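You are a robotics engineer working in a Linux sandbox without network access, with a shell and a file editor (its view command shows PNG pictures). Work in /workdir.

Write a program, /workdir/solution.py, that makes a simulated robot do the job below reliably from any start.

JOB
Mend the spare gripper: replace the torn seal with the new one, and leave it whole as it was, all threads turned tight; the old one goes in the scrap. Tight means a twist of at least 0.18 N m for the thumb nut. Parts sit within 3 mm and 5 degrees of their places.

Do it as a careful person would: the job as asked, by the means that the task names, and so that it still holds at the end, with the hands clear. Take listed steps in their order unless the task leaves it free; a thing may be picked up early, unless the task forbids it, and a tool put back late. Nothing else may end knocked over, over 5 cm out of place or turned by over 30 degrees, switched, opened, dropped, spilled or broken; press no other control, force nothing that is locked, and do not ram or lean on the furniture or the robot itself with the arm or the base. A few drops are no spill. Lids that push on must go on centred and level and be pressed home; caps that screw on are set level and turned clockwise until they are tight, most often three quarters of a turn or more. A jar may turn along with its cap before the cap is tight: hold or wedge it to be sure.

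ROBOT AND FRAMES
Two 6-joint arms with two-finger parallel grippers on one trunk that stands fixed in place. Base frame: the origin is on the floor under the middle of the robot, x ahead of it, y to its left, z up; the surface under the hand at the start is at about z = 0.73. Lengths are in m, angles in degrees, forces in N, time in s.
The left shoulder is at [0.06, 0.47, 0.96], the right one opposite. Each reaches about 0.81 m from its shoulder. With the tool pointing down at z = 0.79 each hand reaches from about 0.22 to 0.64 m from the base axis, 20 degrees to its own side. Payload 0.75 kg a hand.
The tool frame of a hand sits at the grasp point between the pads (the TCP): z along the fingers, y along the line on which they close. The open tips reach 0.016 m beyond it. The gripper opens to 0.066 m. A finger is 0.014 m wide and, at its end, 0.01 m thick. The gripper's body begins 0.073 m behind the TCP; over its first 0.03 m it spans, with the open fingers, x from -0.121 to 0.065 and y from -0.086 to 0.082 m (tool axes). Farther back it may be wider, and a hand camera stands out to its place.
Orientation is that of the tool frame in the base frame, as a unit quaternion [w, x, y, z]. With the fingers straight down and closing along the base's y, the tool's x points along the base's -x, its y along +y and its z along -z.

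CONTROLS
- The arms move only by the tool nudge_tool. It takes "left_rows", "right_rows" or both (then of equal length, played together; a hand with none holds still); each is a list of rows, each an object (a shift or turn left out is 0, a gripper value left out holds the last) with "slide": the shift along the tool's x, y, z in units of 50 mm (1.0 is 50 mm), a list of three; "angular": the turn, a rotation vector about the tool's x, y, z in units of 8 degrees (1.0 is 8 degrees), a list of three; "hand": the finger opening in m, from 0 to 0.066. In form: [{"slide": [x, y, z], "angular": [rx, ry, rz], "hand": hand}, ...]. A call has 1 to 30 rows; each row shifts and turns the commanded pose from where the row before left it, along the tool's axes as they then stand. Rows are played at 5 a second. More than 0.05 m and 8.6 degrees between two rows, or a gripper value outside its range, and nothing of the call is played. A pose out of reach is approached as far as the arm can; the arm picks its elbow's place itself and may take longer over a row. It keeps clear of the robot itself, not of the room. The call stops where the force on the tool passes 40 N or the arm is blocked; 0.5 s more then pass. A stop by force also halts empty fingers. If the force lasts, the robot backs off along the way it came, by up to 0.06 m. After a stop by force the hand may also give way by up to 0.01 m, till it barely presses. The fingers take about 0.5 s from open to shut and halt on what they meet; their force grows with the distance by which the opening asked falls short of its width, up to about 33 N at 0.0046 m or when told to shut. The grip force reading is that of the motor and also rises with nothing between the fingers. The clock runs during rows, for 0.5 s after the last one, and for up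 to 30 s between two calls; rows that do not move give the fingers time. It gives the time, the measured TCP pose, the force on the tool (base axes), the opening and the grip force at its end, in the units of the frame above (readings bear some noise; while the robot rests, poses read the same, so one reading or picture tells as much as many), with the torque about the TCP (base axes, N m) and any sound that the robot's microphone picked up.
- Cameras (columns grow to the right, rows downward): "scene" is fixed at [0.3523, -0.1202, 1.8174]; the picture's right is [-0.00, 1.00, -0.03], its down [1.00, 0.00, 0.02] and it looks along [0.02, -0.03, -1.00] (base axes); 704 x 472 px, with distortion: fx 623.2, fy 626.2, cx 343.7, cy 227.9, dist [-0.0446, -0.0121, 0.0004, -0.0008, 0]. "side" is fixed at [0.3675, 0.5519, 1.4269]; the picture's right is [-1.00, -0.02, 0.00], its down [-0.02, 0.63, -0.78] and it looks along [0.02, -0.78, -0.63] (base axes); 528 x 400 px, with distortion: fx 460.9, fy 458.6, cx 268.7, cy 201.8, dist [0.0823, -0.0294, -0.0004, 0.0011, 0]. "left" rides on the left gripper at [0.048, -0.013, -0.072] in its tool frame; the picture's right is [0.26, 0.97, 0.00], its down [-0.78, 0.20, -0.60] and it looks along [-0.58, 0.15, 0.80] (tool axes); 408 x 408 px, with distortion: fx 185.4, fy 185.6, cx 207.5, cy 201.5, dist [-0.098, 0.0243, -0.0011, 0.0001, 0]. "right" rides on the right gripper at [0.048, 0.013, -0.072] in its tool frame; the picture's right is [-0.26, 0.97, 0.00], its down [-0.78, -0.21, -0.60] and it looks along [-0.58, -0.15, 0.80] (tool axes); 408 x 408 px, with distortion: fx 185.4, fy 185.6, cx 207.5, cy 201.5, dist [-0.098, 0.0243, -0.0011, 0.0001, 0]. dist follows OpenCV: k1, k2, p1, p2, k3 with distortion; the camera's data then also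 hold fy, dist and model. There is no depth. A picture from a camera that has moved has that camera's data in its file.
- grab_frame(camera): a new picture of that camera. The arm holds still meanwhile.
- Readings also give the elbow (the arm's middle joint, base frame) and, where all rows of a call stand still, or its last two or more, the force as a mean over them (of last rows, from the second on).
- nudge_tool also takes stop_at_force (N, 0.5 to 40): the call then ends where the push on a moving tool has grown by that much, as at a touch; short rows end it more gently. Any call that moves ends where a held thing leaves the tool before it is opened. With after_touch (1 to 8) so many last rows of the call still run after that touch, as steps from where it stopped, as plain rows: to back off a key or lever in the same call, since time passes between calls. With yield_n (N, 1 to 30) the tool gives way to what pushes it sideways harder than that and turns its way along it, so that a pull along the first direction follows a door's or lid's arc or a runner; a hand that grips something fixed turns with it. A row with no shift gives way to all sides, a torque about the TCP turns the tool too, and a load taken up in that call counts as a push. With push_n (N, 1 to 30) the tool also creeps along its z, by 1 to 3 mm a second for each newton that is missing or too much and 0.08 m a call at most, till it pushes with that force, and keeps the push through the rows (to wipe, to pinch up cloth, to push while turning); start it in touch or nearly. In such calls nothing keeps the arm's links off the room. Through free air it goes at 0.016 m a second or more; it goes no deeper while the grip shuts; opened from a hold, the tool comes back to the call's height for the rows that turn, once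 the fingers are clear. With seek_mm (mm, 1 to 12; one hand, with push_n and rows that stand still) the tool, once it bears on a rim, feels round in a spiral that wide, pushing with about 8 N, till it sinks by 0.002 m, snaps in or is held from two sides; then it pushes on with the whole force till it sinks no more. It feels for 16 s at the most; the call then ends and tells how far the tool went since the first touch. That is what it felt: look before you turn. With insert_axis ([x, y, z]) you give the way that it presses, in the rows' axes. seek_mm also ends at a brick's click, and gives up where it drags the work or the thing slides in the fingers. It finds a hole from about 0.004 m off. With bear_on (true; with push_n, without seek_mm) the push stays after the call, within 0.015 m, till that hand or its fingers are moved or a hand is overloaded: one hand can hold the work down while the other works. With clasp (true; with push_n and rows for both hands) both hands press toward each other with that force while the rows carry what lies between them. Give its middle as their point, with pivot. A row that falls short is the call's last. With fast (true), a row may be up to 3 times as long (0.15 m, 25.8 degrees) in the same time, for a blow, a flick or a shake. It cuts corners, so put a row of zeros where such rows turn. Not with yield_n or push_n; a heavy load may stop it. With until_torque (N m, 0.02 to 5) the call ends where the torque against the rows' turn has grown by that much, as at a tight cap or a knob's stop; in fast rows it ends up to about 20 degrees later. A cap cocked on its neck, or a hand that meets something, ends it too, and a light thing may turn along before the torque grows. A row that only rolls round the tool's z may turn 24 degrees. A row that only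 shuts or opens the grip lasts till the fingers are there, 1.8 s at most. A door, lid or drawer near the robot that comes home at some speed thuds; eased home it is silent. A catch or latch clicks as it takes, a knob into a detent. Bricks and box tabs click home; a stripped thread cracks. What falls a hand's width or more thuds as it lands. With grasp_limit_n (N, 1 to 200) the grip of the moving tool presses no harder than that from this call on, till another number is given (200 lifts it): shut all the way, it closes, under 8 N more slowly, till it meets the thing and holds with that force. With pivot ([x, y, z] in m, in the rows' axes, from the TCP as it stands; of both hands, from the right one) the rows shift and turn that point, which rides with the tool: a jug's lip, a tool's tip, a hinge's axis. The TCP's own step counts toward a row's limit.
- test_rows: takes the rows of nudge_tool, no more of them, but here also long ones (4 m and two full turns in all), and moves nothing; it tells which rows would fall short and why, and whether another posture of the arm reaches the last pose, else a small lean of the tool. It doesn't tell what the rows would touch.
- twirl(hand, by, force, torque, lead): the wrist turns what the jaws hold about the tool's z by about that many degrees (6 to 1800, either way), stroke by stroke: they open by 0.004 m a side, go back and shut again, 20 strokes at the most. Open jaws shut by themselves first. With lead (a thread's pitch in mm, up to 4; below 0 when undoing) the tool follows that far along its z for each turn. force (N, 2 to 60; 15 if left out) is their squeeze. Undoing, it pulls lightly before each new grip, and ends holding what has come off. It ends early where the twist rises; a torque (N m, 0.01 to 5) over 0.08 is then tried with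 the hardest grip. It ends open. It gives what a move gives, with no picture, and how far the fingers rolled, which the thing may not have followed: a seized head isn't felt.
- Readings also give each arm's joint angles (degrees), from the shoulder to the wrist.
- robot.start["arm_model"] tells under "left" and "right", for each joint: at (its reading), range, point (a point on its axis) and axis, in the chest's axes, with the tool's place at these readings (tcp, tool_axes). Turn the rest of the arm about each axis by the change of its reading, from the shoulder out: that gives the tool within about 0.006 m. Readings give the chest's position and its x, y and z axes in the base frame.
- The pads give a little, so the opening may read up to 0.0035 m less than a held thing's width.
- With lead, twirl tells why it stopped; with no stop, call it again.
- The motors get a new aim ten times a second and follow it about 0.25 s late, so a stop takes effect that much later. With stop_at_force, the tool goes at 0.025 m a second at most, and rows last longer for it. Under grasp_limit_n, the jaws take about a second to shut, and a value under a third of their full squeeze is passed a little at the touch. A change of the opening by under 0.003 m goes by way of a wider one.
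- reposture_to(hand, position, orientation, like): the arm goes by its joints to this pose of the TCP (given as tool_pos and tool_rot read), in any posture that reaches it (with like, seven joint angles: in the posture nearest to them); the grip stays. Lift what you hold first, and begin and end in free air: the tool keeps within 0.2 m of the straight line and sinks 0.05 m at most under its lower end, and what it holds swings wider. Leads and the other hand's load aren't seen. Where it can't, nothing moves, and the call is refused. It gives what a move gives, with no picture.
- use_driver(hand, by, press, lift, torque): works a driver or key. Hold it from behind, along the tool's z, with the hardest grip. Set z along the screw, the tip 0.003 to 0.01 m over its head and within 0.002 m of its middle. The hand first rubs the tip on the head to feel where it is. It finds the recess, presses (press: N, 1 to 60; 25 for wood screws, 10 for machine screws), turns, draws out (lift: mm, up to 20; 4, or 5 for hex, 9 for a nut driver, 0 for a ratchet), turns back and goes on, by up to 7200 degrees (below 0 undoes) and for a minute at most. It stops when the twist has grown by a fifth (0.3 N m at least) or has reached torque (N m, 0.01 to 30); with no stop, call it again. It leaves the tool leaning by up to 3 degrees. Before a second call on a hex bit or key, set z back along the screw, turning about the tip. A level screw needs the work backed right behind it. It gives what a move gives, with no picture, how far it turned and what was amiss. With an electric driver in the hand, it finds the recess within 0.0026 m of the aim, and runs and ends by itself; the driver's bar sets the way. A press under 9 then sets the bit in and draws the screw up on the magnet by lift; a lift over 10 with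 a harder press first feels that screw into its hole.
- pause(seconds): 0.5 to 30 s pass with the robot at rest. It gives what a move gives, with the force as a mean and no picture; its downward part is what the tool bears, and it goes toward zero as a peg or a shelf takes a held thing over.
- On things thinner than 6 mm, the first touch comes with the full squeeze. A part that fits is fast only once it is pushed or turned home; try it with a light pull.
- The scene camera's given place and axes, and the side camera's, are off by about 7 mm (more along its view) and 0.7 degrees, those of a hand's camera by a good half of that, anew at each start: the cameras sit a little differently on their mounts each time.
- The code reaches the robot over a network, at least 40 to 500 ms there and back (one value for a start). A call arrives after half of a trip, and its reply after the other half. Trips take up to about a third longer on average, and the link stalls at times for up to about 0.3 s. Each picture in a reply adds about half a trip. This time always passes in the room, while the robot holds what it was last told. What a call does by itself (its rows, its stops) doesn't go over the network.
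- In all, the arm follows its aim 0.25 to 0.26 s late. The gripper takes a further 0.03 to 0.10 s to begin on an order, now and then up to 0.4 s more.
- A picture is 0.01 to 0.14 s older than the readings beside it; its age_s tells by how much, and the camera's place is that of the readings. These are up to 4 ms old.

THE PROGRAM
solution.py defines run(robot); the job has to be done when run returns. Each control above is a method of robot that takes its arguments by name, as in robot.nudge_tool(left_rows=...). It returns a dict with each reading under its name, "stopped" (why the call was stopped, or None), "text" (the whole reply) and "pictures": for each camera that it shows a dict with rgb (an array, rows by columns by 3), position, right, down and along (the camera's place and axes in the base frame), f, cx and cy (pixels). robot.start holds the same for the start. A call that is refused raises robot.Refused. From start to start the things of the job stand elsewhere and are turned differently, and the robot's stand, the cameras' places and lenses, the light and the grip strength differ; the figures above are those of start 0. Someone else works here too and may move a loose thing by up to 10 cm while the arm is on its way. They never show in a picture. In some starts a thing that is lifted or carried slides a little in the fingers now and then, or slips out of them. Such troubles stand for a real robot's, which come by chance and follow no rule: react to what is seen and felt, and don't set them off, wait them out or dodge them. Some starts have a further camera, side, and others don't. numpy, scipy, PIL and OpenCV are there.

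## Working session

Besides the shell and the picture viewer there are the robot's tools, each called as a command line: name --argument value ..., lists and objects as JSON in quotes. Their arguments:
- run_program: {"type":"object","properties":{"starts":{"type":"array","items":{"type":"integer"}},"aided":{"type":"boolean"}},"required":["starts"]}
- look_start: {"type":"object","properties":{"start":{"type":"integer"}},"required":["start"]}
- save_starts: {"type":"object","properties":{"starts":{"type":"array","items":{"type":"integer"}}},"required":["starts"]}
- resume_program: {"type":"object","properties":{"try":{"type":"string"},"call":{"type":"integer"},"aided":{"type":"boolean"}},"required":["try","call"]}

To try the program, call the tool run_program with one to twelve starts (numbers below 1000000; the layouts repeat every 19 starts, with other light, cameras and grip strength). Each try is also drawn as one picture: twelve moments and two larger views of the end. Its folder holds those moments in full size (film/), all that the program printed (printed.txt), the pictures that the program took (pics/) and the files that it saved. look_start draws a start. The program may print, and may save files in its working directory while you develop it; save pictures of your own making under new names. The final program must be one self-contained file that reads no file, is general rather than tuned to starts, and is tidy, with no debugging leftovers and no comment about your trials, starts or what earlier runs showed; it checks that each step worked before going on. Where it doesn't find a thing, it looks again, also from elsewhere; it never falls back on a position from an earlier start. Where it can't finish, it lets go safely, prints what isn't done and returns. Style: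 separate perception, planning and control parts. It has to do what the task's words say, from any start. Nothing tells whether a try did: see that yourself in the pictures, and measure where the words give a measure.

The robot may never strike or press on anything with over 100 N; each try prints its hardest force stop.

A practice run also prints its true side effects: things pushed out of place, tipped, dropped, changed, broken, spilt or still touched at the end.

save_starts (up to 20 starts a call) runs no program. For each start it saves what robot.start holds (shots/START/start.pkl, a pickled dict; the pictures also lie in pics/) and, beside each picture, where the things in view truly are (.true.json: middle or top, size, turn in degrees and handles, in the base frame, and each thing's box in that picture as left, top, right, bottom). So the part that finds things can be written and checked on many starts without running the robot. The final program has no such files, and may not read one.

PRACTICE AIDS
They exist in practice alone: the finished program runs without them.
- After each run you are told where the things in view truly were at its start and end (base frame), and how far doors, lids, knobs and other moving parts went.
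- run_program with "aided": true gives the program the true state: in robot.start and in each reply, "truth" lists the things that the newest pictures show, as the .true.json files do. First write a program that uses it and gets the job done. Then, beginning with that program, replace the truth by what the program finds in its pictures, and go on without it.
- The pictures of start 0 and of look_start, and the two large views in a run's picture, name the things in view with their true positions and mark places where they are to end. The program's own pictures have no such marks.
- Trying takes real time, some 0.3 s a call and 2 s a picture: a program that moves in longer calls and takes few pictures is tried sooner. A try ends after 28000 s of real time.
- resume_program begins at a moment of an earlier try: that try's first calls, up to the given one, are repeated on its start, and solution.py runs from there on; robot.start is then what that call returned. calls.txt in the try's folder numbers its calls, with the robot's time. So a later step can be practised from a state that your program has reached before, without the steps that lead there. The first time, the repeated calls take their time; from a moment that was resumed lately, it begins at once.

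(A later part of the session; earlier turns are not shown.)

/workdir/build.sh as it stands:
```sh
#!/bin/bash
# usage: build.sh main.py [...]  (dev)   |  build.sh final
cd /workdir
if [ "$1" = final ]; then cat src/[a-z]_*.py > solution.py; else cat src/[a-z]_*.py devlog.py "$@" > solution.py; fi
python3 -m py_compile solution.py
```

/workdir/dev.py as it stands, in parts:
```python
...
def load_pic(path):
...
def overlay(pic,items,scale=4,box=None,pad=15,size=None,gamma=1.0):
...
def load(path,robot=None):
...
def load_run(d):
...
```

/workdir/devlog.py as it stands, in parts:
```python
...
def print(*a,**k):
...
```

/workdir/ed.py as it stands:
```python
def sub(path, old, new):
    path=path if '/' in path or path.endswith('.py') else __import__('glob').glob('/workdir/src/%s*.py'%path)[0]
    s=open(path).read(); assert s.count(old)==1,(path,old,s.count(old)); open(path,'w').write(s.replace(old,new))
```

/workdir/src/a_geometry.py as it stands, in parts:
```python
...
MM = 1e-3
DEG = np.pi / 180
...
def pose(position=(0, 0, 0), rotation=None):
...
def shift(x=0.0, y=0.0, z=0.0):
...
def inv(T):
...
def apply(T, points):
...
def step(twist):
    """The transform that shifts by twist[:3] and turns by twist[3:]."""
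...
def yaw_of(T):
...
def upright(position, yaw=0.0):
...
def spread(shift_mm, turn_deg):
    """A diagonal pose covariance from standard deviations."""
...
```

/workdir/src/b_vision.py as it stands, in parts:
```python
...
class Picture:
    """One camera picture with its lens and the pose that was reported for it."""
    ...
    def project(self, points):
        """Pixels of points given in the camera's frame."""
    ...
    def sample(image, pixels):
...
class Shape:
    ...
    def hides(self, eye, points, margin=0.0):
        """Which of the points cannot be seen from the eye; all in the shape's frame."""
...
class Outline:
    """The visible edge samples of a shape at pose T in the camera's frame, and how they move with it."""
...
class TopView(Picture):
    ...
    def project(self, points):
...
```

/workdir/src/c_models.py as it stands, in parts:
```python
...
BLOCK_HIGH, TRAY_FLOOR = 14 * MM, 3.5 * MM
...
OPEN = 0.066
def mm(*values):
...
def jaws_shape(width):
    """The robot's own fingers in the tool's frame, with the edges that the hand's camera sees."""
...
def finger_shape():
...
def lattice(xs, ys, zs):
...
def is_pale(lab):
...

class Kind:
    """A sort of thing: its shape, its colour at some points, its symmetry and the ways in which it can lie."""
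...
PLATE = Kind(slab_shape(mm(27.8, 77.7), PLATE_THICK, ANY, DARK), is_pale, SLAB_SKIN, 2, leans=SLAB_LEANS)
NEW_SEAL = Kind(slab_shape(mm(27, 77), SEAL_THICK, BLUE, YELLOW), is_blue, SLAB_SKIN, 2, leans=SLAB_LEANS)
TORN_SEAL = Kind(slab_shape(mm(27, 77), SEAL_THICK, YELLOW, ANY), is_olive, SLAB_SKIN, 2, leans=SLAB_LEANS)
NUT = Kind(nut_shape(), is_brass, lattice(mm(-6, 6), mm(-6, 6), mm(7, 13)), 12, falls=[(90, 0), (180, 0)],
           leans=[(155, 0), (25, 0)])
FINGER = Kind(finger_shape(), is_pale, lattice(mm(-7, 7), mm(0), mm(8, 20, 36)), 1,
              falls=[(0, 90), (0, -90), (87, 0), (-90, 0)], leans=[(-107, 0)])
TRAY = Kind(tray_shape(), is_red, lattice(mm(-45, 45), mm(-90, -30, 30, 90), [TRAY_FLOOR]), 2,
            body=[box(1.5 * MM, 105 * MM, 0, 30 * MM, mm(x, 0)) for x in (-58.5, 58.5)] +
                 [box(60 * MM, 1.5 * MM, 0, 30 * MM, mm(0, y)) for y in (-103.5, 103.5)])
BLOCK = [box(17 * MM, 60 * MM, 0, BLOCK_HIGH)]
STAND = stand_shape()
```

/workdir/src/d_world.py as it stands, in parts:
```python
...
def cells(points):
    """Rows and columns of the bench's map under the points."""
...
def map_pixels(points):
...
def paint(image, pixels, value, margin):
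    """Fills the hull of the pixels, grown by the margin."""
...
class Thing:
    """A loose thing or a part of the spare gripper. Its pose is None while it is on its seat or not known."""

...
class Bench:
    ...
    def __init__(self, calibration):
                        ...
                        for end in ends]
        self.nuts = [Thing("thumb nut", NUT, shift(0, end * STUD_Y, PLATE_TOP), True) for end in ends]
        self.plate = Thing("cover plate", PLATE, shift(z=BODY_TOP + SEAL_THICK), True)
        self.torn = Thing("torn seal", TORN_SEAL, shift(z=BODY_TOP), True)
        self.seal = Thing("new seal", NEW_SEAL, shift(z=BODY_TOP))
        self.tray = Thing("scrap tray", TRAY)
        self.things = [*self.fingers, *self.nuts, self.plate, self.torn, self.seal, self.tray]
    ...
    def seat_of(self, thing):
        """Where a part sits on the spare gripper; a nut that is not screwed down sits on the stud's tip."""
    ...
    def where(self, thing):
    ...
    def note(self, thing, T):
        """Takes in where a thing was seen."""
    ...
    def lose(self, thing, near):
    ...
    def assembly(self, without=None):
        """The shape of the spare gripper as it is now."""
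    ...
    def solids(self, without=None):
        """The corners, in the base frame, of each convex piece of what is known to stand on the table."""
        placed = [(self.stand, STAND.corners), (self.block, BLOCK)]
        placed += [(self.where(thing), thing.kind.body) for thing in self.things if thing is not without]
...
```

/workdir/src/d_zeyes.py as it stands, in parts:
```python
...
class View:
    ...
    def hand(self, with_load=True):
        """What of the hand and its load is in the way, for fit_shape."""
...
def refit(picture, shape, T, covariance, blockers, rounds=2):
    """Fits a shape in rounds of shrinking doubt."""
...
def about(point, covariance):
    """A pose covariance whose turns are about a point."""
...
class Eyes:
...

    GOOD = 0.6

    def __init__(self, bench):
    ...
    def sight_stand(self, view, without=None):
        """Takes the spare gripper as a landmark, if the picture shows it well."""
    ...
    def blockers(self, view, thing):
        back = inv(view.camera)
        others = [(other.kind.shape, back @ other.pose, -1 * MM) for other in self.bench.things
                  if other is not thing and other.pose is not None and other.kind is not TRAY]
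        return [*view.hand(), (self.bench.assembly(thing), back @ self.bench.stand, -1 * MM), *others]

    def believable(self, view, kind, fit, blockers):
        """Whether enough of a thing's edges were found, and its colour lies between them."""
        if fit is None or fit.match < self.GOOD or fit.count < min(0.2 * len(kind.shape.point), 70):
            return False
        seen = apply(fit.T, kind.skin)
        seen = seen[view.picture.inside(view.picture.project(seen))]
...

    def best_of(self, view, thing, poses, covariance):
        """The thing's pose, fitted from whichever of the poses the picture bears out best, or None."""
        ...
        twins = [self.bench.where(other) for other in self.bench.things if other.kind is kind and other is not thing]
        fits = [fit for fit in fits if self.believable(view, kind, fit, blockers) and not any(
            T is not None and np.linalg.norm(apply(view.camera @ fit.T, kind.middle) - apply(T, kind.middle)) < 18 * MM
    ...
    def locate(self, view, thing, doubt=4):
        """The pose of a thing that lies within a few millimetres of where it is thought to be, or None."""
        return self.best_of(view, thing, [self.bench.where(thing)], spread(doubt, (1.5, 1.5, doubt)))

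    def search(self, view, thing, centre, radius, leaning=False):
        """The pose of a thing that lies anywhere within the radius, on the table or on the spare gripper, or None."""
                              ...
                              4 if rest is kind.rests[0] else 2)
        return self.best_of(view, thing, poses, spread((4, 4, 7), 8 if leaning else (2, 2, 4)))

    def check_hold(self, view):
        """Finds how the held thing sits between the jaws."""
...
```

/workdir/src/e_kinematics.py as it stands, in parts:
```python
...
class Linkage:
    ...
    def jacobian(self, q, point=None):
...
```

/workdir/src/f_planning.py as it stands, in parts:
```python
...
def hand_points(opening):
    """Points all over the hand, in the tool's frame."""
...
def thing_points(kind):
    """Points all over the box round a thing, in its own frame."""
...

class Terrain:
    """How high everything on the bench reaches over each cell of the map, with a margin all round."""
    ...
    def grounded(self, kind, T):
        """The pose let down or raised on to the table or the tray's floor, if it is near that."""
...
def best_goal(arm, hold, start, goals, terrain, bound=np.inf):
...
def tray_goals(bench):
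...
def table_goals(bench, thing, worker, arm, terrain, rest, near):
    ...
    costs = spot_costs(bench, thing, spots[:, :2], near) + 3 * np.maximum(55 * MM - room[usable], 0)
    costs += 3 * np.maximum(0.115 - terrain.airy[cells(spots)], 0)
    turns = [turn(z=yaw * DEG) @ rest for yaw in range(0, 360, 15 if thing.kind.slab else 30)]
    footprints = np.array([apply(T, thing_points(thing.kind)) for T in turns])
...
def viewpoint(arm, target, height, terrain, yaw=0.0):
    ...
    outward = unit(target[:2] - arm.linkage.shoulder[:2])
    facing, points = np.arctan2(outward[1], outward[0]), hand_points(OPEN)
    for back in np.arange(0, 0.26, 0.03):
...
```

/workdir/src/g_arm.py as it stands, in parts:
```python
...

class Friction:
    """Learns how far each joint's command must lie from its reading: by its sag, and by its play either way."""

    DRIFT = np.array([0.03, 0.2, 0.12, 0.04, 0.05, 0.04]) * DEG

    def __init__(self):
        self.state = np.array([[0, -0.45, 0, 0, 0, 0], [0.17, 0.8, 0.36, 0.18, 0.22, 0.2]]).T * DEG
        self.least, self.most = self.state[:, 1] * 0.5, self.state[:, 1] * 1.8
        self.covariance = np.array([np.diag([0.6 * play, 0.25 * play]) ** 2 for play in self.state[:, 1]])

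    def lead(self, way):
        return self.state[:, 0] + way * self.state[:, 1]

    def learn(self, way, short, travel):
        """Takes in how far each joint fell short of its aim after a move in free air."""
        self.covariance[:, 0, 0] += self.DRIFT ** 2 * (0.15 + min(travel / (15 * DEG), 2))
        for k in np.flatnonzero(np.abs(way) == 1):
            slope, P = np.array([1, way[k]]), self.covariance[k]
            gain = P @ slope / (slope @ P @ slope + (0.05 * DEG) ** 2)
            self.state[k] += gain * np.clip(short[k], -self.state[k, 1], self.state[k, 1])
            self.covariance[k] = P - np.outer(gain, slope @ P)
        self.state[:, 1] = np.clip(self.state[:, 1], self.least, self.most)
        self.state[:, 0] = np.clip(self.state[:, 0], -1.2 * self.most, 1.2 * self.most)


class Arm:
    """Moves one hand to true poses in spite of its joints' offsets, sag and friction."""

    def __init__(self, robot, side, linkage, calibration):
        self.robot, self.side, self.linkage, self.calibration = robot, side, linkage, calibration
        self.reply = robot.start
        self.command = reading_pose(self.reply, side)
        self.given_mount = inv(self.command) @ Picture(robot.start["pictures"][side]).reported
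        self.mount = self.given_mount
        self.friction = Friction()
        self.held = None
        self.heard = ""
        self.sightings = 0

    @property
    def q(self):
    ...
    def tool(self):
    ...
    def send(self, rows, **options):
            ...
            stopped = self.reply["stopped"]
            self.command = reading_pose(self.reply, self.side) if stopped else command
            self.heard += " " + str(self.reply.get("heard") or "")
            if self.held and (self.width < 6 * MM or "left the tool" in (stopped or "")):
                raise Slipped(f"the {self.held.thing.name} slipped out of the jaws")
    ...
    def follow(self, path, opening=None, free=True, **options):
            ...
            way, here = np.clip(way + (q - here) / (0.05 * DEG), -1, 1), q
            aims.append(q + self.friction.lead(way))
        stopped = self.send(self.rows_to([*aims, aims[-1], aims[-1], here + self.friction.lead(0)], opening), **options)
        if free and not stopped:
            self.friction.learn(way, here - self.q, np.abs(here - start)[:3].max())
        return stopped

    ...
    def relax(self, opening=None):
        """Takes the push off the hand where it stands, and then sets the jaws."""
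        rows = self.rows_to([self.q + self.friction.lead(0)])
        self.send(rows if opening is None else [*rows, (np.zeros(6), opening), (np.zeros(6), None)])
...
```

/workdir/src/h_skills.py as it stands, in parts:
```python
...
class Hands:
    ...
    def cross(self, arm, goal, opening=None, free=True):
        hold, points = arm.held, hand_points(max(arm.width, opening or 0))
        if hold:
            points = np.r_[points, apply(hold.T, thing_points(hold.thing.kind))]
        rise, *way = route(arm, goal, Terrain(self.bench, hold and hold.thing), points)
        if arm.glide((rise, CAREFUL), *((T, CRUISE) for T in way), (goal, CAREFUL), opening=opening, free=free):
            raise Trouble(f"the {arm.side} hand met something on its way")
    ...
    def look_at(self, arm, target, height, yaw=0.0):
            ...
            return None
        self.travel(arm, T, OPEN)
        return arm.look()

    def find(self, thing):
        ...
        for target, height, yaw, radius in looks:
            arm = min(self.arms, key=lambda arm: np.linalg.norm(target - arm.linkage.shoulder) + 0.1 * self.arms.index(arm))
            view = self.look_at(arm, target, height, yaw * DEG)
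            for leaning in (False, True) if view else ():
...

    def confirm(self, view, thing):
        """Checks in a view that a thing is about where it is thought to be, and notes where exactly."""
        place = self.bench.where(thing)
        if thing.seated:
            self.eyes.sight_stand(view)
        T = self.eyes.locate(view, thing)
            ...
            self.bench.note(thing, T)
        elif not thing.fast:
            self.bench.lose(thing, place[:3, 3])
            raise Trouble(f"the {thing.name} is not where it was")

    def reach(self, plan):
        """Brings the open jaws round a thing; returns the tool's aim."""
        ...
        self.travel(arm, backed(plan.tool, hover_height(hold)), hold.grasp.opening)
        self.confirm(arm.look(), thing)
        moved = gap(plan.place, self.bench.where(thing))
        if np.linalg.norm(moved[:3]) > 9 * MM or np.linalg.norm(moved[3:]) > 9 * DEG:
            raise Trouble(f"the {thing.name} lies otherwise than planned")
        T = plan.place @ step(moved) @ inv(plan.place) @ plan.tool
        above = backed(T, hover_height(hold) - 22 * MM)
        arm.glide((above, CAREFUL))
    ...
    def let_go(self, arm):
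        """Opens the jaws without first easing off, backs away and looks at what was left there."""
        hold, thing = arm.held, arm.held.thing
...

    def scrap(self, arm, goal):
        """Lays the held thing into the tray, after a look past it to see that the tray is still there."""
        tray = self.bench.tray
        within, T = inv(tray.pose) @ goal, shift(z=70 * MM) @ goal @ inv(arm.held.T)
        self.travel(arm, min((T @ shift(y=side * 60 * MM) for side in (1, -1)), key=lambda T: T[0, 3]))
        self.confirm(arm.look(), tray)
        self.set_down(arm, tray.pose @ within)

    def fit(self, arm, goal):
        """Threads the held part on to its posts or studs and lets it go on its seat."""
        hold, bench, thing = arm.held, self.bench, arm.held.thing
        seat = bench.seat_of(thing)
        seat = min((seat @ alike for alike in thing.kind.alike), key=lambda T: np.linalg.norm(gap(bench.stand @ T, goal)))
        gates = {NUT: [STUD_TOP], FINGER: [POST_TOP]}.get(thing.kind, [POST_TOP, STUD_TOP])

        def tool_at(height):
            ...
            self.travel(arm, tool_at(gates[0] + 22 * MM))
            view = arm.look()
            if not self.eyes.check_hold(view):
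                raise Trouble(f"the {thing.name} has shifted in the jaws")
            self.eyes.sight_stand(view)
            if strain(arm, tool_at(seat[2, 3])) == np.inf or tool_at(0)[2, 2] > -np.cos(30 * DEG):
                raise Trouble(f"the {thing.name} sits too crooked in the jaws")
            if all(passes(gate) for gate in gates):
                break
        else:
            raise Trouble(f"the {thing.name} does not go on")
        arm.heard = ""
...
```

```bash
cd /workdir; python3 - <<'E'
from ed import sub
s=open('src/g_arm.py').read()
a=s.index('class Friction:');b=s.index('class Arm:')
s=s[:a]+'''class Friction:
    """Kalman filter over how far each joint's command must lie from its reading: by its sag, and by its play either
    way. The rows are relative, so it also finds by how much the robot's command has drifted from the one kept here."""

    PLAY = np.array([0.14, 0.55, 0.36, 0.15, 0.19, 0.18]) * DEG
    STRAY = np.array([0.08, 0.2, 0.18, 0.08, 0.12, 0.1]) * DEG
    WEIGHT = np.array([-1.15, -0.3, -0.4, 0.55]) * DEG

    def __init__(self, linkage):
        self.linkage = linkage
        self.state = np.r_[np.zeros(6), self.PLAY, self.WEIGHT]
        self.covariance = np.diag(np.r_[self.STRAY, 0.22 * self.PLAY, np.full(4, 0.2 * DEG), np.zeros(6)] ** 2)

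    @staticmethod
    def slope(q, way):
        upper, fore = np.sin(q[1]), np.sin(q[1] + q[2])
        weight = np.zeros((6, 4))
        weight[1], weight[2, 2] = (upper, fore, 0, way[1] * max(upper, 0)), fore
        return np.c_[np.eye(6), np.diag(way), weight]

    def aim(self, q, way=np.zeros(6)):
        """The command that brings joints, each moving its way, to these angles; with no way, the one that rests there."""
        return q + self.slope(q, way) @ self.state

    def doubt_command(self, q, angles):
        lever = self.linkage.jacobian(q, np.zeros(3)) * angles
        self.covariance[-6:, -6:] += lever @ lever.T

    def learn(self, q, way, short, travel):
        """Takes in how far each joint fell short of its aim after a move in free air; returns the command's drift."""
        keep = np.r_[np.full(6, np.exp(-0.1 - travel / (10 * DEG))), np.ones(16)]
        P = self.covariance * np.outer(keep, keep)
        P[:6, :6] += np.diag((1 - keep[:6] ** 2) * self.STRAY ** 2)
        moved = np.abs(way) == 1
        slope = np.c_[self.slope(q, way), -np.linalg.inv(self.linkage.jacobian(q, np.zeros(3)))][moved]
        doubt = slope @ P @ slope.T + np.eye(moved.sum()) * (0.06 * DEG) ** 2
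        gain, limit = P @ slope.T @ np.linalg.inv(doubt), 3 * np.sqrt(np.diag(doubt))
        state = np.r_[self.state, np.zeros(6)]
        state = keep * state + gain @ np.clip(short[moved] + slope @ (state - keep * state), -limit, limit)
        state[6:12] = np.clip(state[6:12], 0.5 * self.PLAY, 1.8 * self.PLAY)
        self.state, self.covariance = state[:-6], P - gain @ slope @ P
        return step(state[-6:])


'''+s[b:]
open('src/g_arm.py','w').write(s)
sub('g_arm','''        self.command = reading_pose(self.reply, side)
        self.given_mount = inv(self.command) @ Picture(robot.start["pictures"][side]).reported
        self.mount = self.given_mount
        self.friction = Friction()
''','''        self.given_mount = inv(reading_pose(self.reply, side)) @ Picture(robot.start["pictures"][side]).reported
        self.mount = self.given_mount
        self.friction = Friction(linkage)
        self.command = linkage.tool(self.friction.aim(self.q))
        self.friction.doubt_command(self.q, 0.7 * DEG)
''')
sub('g_arm','''            self.command = reading_pose(self.reply, self.side) if stopped else command
''','''            self.command = reading_pose(self.reply, self.side) if stopped else command
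            self.friction.doubt_command(self.q, 1.5 * Friction.PLAY if stopped else 0.025 * DEG)
''')
sub('g_arm','aims.append(q + self.friction.lead(way))','aims.append(self.friction.aim(q, way))')
sub('g_arm','here + self.friction.lead(0)]','self.friction.aim(here)]')
sub('g_arm','''            self.friction.learn(way, here - self.q, np.abs(here - start)[:3].max())
''','''            self.command = self.friction.learn(here, way, here - self.q, np.abs(here - start)[:3].max()) @ self.command
''')
sub('g_arm','[self.q + self.friction.lead(0)]','[self.friction.aim(self.q)]')
E
grep -n "friction\." src/*.py | grep -v "^src/g_arm"; cat > t11.py <<'E'
from dev import *
d='runs/016_start7'
log=load_run(d);job=load(d+'/ck_00.pkl')[1]
files=[list(r['pictures'].values())[0]['file'] for n,k,r in log if n=='grab_frame']
ims=[]
for name,kw,r in log:
    if name in('locate','search') and kw['name']=='finger':
        pic=load_pic(files[kw['pic']-1]);T0=kw.get('prior',kw['T']);T=inv(kw['camera'])@T0
        fit=refit(pic,FINGER.shape,T,about(FINGER.middle,spread(4,(1.5,1.5,4))),[(jaws_shape(kw['width']),inv(kw['mount']),1.5*MM)])
        px=pic.project(apply(fit.T,FINGER.skin));print(kw['pic'],'%.2f'%fit.match,pic.sample(pic.lab,px).round().tolist(),jaws_shape(kw['width']).hides(kw['mount'][:3,3],apply(kw['mount']@fit.T,FINGER.skin),1.5*MM))
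        ims.append(overlay(pic,[(FINGER.shape,fit.T,())],size=380))
H=max(i.shape[0] for i in ims)
cv2.imwrite('tmp/m.png',np.hstack([np.pad(i,((0,H-i.shape[0]),(0,4),(0,0))) for i in ims]))
E
python3 t11.py
```

```text
src/h_skills.py:196:        """Turns a nut on till its twist has grown well beyond the wrist's own friction."""
8 0.81 [[21.0, 23.0, 16.0], [23.0, 28.0, 21.0], [39.0, 14.0, 10.0], [20.0, 26.0, 18.0], [21.0, 30.0, 22.0], [36.0, 16.0, 12.0]] [False False False False False False]
9 0.81 [[38.0, 25.0, 16.0], [38.0, 26.0, 18.0], [48.0, 11.0, 9.0], [31.0, 37.0, 27.0], [32.0, 39.0, 28.0], [39.0, 15.0, 12.0]] [False False False False False False]
10 0.86 [[74.0, -0.0, 3.0], [75.0, -0.0, 3.0], [77.0, -0.0, 3.0], [86.0, -1.0, 4.0], [86.0, -0.0, 3.0], [85.0, -0.0, 3.0]] [False False False False False False]
11 0.78 [[32.0, 35.0, 25.0], [32.0, 36.0, 26.0], [37.0, 29.0, 20.0], [35.0, 40.0, 29.0], [34.0, 41.0, 29.0], [35.0, 33.0, 23.0]] [False False False False False False]
12 0.76 [[30.0, 23.0, 16.0], [28.0, 27.0, 18.0], [26.0, 27.0, 19.0], [29.0, 36.0, 26.0], [29.0, 36.0, 25.0], [35.0, 38.0, 26.0]] [False False False False False False]
13 0.87 [[63.0, 0.0, 3.0], [62.0, 1.0, 3.0], [62.0, 0.0, 3.0], [74.0, 1.0, 2.0], [78.0, 1.0, 2.0], [73.0, 1.0, 3.0]] [False False False False False False]
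```

View /workdir/tmp/m.png

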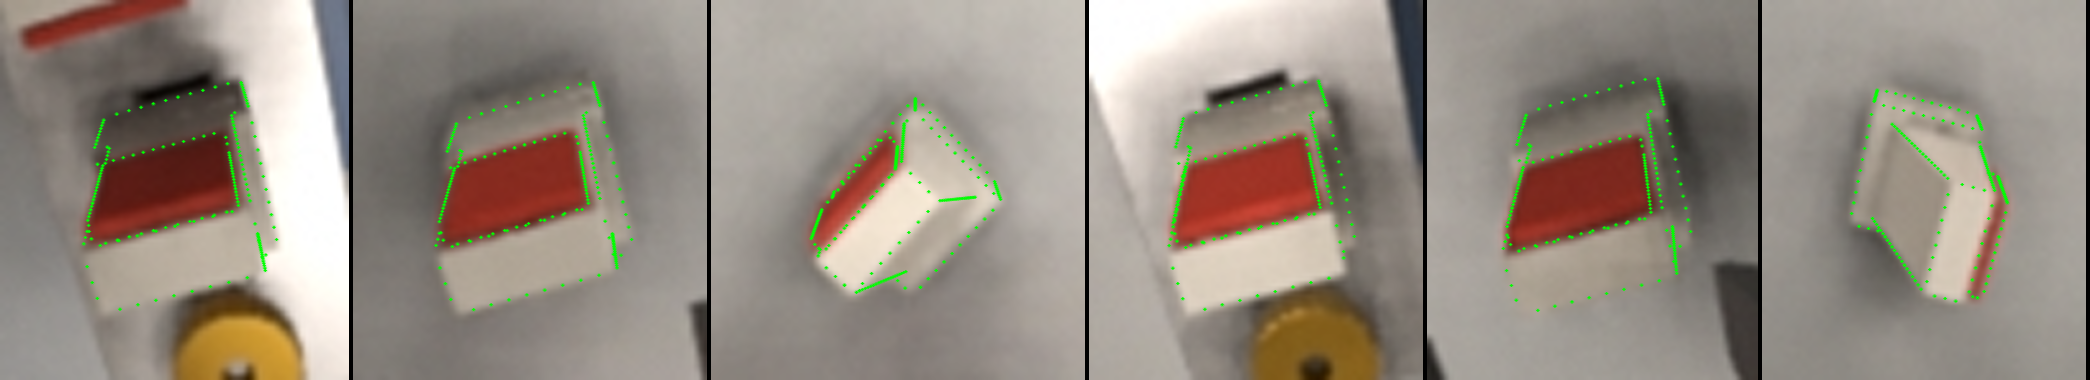

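```bash
cd /workdir; cat > pv.py <<'E'
"""usage: pv.py run cols size pN pN ... -> tmp/m.png with overlays of what was fitted"""
from dev import *
d=sys.argv[1];cols=int(sys.argv[2]);size=int(sys.argv[3])
log=load_run(d)
files=[list(r['pictures'].values())[0]['file'] for n,k,r in log if n=='grab_frame']
KIND={'finger':FINGER,'thumb nut':NUT,'cover plate':PLATE,'torn seal':TORN_SEAL,'new seal':NEW_SEAL,'scrap tray':TRAY}
ims=[]
for p in sys.argv[4:]:
    zoom=p.endswith('z');p=int(p.rstrip('z'));pic=load_pic(files[p-1]);items=[]
    for name,kw,r in log:
        if name in('locate','search','hold') and kw['pic']==p:
            T=kw['T'] if kw['T'] is not None else kw.get('prior')
            if T is not None: items.append((KIND[kw['name']].shape,inv(kw['mount'] if name=='hold' else kw['camera'])@T,()))
    im=overlay(pic,items,size=size,box=None if zoom else (0,0,408,408)) if items else cv2.resize(pic.rgb[:,:,::-1],(size,size))
    im=np.pad(im[:size,:size],((0,max(0,size-im.shape[0])),(0,max(0,size-im.shape[1])),(0,0))).copy()
    cv2.putText(im,'p%d'%p,(5,20),0,.7,(0,255,255),2);ims.append(im)
while len(ims)%cols: ims.append(ims[0]*0)
cv2.imwrite('tmp/m.png',np.vstack([np.hstack(ims[i:i+cols]) for i in range(0,len(ims),cols)]))
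E
python3 pv.py runs/016_start7 3 408 23 27 22; grep -n "\.pose\b" src/*.py | cut -c1-170
```

```text
src/d_world.py:35:        self.pose = self.last_seen = self.spot = None
src/d_world.py:69:        return self.stand @ self.seat_of(thing) if thing.seated else thing.pose
src/d_world.py:75:        thing.pose, thing.last_seen = None if thing.seated else T, T[:3, 3]
src/d_world.py:80:        thing.pose, thing.last_seen = None, near
src/d_world.py:96:        corners = apply(inv(self.tray.pose) @ self.where(thing), thing.kind.hull)
src/d_world.py:119:        tray = self.tray.pose
src/d_zeyes.py:129:        others = [(other.kind.shape, back @ other.pose, -1 * MM) for other in self.bench.things
src/d_zeyes.py:130:                  if other is not thing and other.pose is not None and other.kind is not TRAY]
src/f_planning.py:41:        if bench.tray.pose is not None:
src/f_planning.py:42:            paint(known, map_pixels(apply(bench.tray.pose, TRAY.hull)), TRAY_FLOOR, 0)
src/f_planning.py:199:              bench.tray.pose @ shift(x * MM, y * MM, TRAY_FLOOR) @ TORN_SEAL.resting((0, tilt)) @ alike)
src/f_planning.py:217:        for place in (other.pose, other.spot) if other is not thing else ():
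src/f_planning.py:256:    place = bench.where(thing) if thing.seated else terrain.grounded(thing.kind, thing.pose)
src/h_skills.py:119:        within, T = inv(tray.pose) @ goal, shift(z=70 * MM) @ goal @ inv(arm.held.T)
src/h_skills.py:122:        self.set_down(arm, tray.pose @ within)
src/z_job.py:57:        bench.block = upright((*bench.seal.pose[:2, 3], bench.level), yaw_of(bench.seal.pose))
```

View /workdir/tmp/m.png

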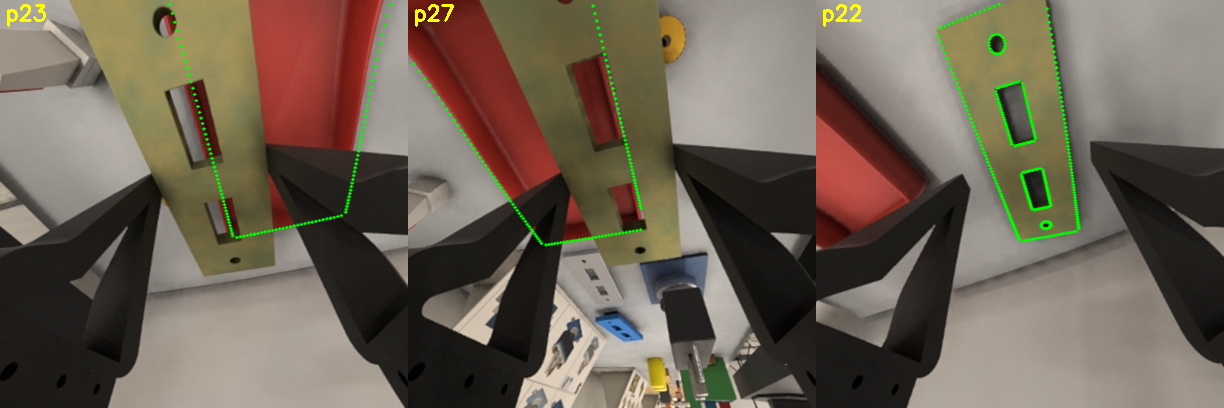

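```bash
cd /workdir; python3 - <<'E'
from ed import sub
sub('d_world','''    """A loose thing or a part of the spare gripper. Its pose is None while it is on its seat or not known."""''',
'''    """A loose thing or a part of the spare gripper. `loose` is its pose in the spare gripper's frame, if it is
    known to lie off its seat."""''')
sub('d_world','self.pose = self.last_seen = self.spot = None','self.loose = self.last_seen = self.spot = None')
sub('d_world','''        return self.stand @ self.seat_of(thing) if thing.seated else thing.pose
''','''        """A thing's pose in the base frame, or None if it is not known."""
        T = self.seat_of(thing) if thing.seated else thing.loose
        return None if T is None else self.stand @ T
''')
sub('d_world','thing.pose, thing.last_seen = None if thing.seated else T, T[:3, 3]','thing.loose, thing.last_seen = None if thing.seated else inv(self.stand) @ T, T[:3, 3]')
sub('d_world','thing.pose, thing.last_seen = None, near','thing.loose, thing.last_seen = None, near')
sub('d_world','inv(self.tray.pose) @','inv(self.where(self.tray)) @')
sub('d_world','tray = self.tray.pose','tray = self.where(self.tray)')
sub('d_world','placed = [(self.stand, STAND.corners), (self.block, BLOCK)]','placed = [(self.stand, STAND.corners), (None if self.block is None else self.stand @ self.block, BLOCK)]')
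sub('d_zeyes','''        back = inv(view.camera)
        others = [(other.kind.shape, back @ other.pose, -1 * MM) for other in self.bench.things
                  if other is not thing and other.pose is not None and other.kind is not TRAY]
        return [*view.hand(), (self.bench.assembly(thing), back @ self.bench.stand, -1 * MM), *others]
''','''        stand = inv(view.camera) @ self.bench.stand
        others = [(other.kind.shape, stand @ other.loose, -1 * MM) for other in self.bench.things
                  if other is not thing and other.loose is not None and other.kind is not TRAY]
        return [*view.hand(), (self.bench.assembly(thing), stand, -1 * MM), *others]
''')
sub('f_planning','''        if bench.tray.pose is not None:
            paint(known, map_pixels(apply(bench.tray.pose, TRAY.hull)), TRAY_FLOOR, 0)''','''        if bench.tray.loose is not None:
            paint(known, map_pixels(apply(bench.where(bench.tray), TRAY.hull)), TRAY_FLOOR, 0)''')
sub('f_planning','bench.tray.pose @ shift(x * MM','bench.where(bench.tray) @ shift(x * MM')
sub('f_planning','for place in (other.pose, other.spot) if other is not thing else ():','for place in (None if other.seated else bench.where(other), other.spot) if other is not thing else ():')
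sub('f_planning','terrain.grounded(thing.kind, thing.pose)','terrain.grounded(thing.kind, bench.where(thing))')
sub('f_planning','''    costs += 3 * np.maximum(0.115 - terrain.airy[cells(spots)], 0)
''','''    costs += 3 * np.maximum(0.115 - terrain.airy[cells(spots)], 0) + np.maximum(reach[usable] - 0.48, 0)
''')
sub('z_job','bench.block = upright((*bench.seal.pose[:2, 3], bench.level), yaw_of(bench.seal.pose))','bench.block = upright((*bench.seal.loose[:2, 3], 0), yaw_of(bench.seal.loose))')
sub('h_skills','''        within, T = inv(tray.pose) @ goal, shift(z=70 * MM) @ goal @ inv(arm.held.T)
        self.travel(arm, min((T @ shift(y=side * 60 * MM) for side in (1, -1)), key=lambda T: T[0, 3]))
        self.confirm(arm.look(), tray)
        self.set_down(arm, tray.pose @ within)
''','''        within, T = inv(self.bench.where(tray)) @ goal, shift(z=70 * MM) @ goal @ inv(arm.held.T)
        self.travel(arm, min((T @ shift(y=side * 60 * MM) for side in (1, -1)), key=lambda T: T[0, 3]))
        self.confirm(arm.look(), tray)
        self.confirm(self.set_down(arm, self.bench.where(tray) @ within), tray)
''')
sub('h_skills','''        self.confirm(arm.look(), thing)

    def set_down(self, arm, goal):
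        self.travel(arm, shift(z=-PRESS) @ goal @ inv(arm.held.T), free=False)
        self.let_go(arm)
''','''        view = arm.look()
        self.confirm(view, thing)
        return view

    def set_down(self, arm, goal):
        T = goal @ inv(arm.held.T)
        self.travel(arm, shift(z=14 * MM) @ T)
        arm.glide((shift(z=-PRESS) @ T, GENTLE), free=False)
        return self.let_go(arm)
''')
sub('h_skills','''"""Opens the jaws without first easing off, backs away and looks at what was left there."""''','''"""Opens the jaws without first easing off, backs away and looks at what was left there; returns that view."""''')
sub('h_skills','''        elif not thing.fast:
            self.bench.lose''','''        elif not thing.fast and self.eyes.shows(view, thing):
            self.bench.lose''')
sub('d_zeyes','''    def believable(self, view, kind, fit, blockers):
        """Whether enough of a thing's edges were found, and its colour lies between them."""
        if fit is None or fit.match < self.GOOD or fit.count < min(0.2 * len(kind.shape.point), 70):
            return False
''','''    def shows(self, view, thing):
        """Whether enough of a thing would be in sight to tell that it is where it is thought to be."""
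        T = inv(view.camera) @ self.bench.where(thing)
        return Outline(view.picture, thing.kind.shape, T, self.blockers(view, thing)).weight.sum() > 1.2 * self.FEWEST

    def believable(self, view, kind, fit, blockers, fewest):
        """Whether enough of a thing's edges were found, and its colour lies between them."""
        if fit is None or fit.match < self.GOOD or fit.count < fewest:
            return False
''')
sub('d_zeyes','    GOOD = 0.6\n','    GOOD, FEWEST = 0.6, 18\n')
sub('d_zeyes','def best_of(self, view, thing, poses, covariance):','def best_of(self, view, thing, poses, covariance, fewest):')
sub('d_zeyes','self.believable(view, kind, fit, blockers) and','self.believable(view, kind, fit, blockers, fewest) and')
sub('d_zeyes','spread(doubt, (1.5, 1.5, doubt)))','spread(doubt, (1.5, 1.5, doubt)), self.FEWEST)')
sub('d_zeyes','''        return self.best_of(view, thing, poses, spread((4, 4, 7), 8 if leaning else (2, 2, 4)))''','''        return self.best_of(view, thing, poses, spread((4, 4, 7), 8 if leaning else (2, 2, 4)),
                            min(0.2 * len(kind.shape.point), 70))''')
sub('c_models','''class Kind:''','''def is_pale_or_red(lab):
    return is_pale(lab) | (lab[..., 1] > 10)


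class Kind:''')
sub('c_models','FINGER = Kind(finger_shape(), is_pale,','FINGER = Kind(finger_shape(), is_pale_or_red,')
sub('c_models','lattice(mm(-45, 45), mm(-90, -30, 30, 90), [TRAY_FLOOR])','lattice(mm(-50, -25, 0, 25, 50), mm(*range(-90, 91, 30)), [TRAY_FLOOR])')
E
grep -n "\.pose\b" src/*.py devlog.py; ./build.sh; python3 - <<'E'
import sys; sys.path.insert(0,'/workdir')
import os; os.chdir('/workdir')
from dev import *
for k in (PLATE,NEW_SEAL,NUT,FINGER,TRAY): print(len(k.shape.point))
E
```

```text
340
524
108
354
328
```

```bash
cd /workdir; python3 - <<'E'
from ed import sub
s=open('src/h_skills.py').read()
a=s.index('    def scrap(');b=s.index('    def fit(')
s=s[:a]+'''    def scrap(self, arm, goal):
        """Lays the held thing into the tray, after a look past it to see that the tray is still there."""
        bench, hold = self.bench, arm.held
        T = shift(z=70 * MM) @ goal @ inv(hold.T)
        self.travel(arm, min((T @ shift(y=side * 60 * MM) for side in (1, -1)), key=lambda T: T[0, 3]))
        view = arm.look()
        self.eyes.check_hold(view)
        if not self.eyes.verify(view, bench.tray):
            self.find(bench.tray)
        goal, _ = best_goal(arm, hold, arm.tool, tray_goals(bench), Terrain(bench))
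        if goal is None:
            raise Trouble(f"the {hold.thing.name} cannot go into the tray as it is held")
        self.confirm(self.set_down(arm, goal), bench.tray)

'''+s[b:]
a=s.index('    def confirm(');b=s.index('    def reach(')
s=s[:a]+'''    def confirm(self, view, thing):
        if not self.eyes.verify(view, thing):
            raise Trouble(f"the {thing.name} is not where it was")

'''+s[b:]
open('src/h_skills.py','w').write(s)
sub('d_zeyes','''    def search(self, view''','''    def verify(self, view, thing):
        """Notes where exactly a thing lies; false if the view shows that it is not about where it was."""
        if thing.seated:
            self.sight_stand(view)
        T = self.locate(view, thing)
        if T is not None:
            self.bench.note(thing, T)
        elif not thing.fast and self.shows(view, thing):
            self.bench.lose(thing, self.bench.where(thing)[:3, 3])
            return False
        return True

    def search(self, view''')
sub('h_skills','''        hold, points = arm.held, hand_points(max(arm.width, opening or 0))
        if hold:
            points = np.r_[points, apply(hold.T, thing_points(hold.thing.kind))]
        rise, *way = route(arm, goal, Terrain(self.bench, hold and hold.thing), points)
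''','''        rise, *way = route(arm, goal, Terrain(self.bench), loaded_points(arm, max(arm.width, opening or 0)))
''')
sub('h_skills','self.travel(arm, T, OPEN)\n        return arm.look()','self.travel(arm, T, None if arm.held else OPEN)\n        return arm.look()')
sub('h_skills','''            arm = min(self.arms, key=lambda arm: np.linalg.norm(target - arm.linkage.shoulder) + 0.1 * self.arms.index(arm))
''','''            arm = min([arm for arm in self.arms if arm.held] or self.arms,
                      key=lambda arm: np.linalg.norm(target - arm.linkage.shoulder) + 0.1 * self.arms.index(arm))
''')
sub('f_planning','''class Terrain:''','''def loaded_points(arm, opening):
    """Points all over a hand and what it holds, in the tool's frame."""
    load = [apply(arm.held.T, thing_points(arm.held.thing.kind))] if arm.held else []
    return np.concatenate([hand_points(opening), *load])


class Terrain:''')
sub('f_planning','np.arctan2(outward[1], outward[0]), hand_points(OPEN)','np.arctan2(outward[1], outward[0]), loaded_points(arm, OPEN)')
E
./build.sh
```

```text
(no output)
```

run_program --starts '[7]' --aided true

```text
start 7: the program ran to its end; ended at 835 s after 202 calls; force stops 0; side effects: none; picture: runs/017_start7/film.png
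truly, at the start (base frame, m): seal middle [0.496, 0.031, 0.749], turned -80.0 degrees; cover plate middle [0.364, -0.13, 0.856], turned -90.0 degrees; thumb nut middle [0.364, -0.067, 0.869], turned -90.0 degrees; gripper finger middle [0.364, -0.107, 0.901], turned -90.0 degrees; thumb nut middle [0.364, -0.193, 0.869], turned -90.0 degrees; gripper finger middle [0.364, -0.153, 0.901], turned 90.0 degrees; torn seal middle [0.364, -0.13, 0.847], turned -90.0 degrees; scrap top [0.454, -0.4, 0.733], turned -90.0 degrees; seal block middle [0.496, 0.031, 0.737], turned -80.0 degrees; scrap tray middle [0.454, -0.4, 0.745], turned -90.0 degrees; leaflet middle [0.663, -0.054, 0.863], turned -91.0 degrees
truly, at the end (base frame, m): seal middle [0.496, 0.031, 0.749], turned -80.0 degrees; cover plate middle [0.491, -0.16, 0.734], turned -90.0 degrees; thumb nut middle [0.598, -0.389, 0.738], turned -111.0 degrees; gripper finger middle [0.321, -0.317, 0.769], turned -150.0 degrees; thumb nut middle [0.28, -0.248, 0.738], turned 20.0 degrees; gripper finger middle [0.333, -0.488, 0.769], turned 30.0 degrees; torn seal middle [0.402, -0.4, 0.76], turned -90.0 degrees; scrap top [0.453, -0.4, 0.733], turned -90.0 degrees; beaker middle [0.464, 0.445, 0.771], turned 90.0 degrees; scrap tray middle [0.453, -0.4, 0.745], turned -90.0 degrees
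trying again: the torn seal cannot go into the tray as it is held
trying again: there is no way to take the torn seal
trying again: there is no way to take the torn seal
trying again: there is no way to take the torn seal
trying again: there is no way to take the torn seal
trying again: there is no way to take the torn seal
trying again: there is no way to take the torn seal
trying again: there is no way to take the torn seal
trying again: there is no way to take the torn seal
trying again: there is no way to take the torn seal
trying again: there is no way to take the torn seal
trying again: there is no way to take the torn seal
stopped: the torn seal could not be brought to the tray
not done: torn seal to the tray
not done: new seal to the seat
not done: cover plate to the seat
not done: thumb nut to the seat
not done: thumb nut to the seat
not done: finger to the seat
not done: finger to the seat
```

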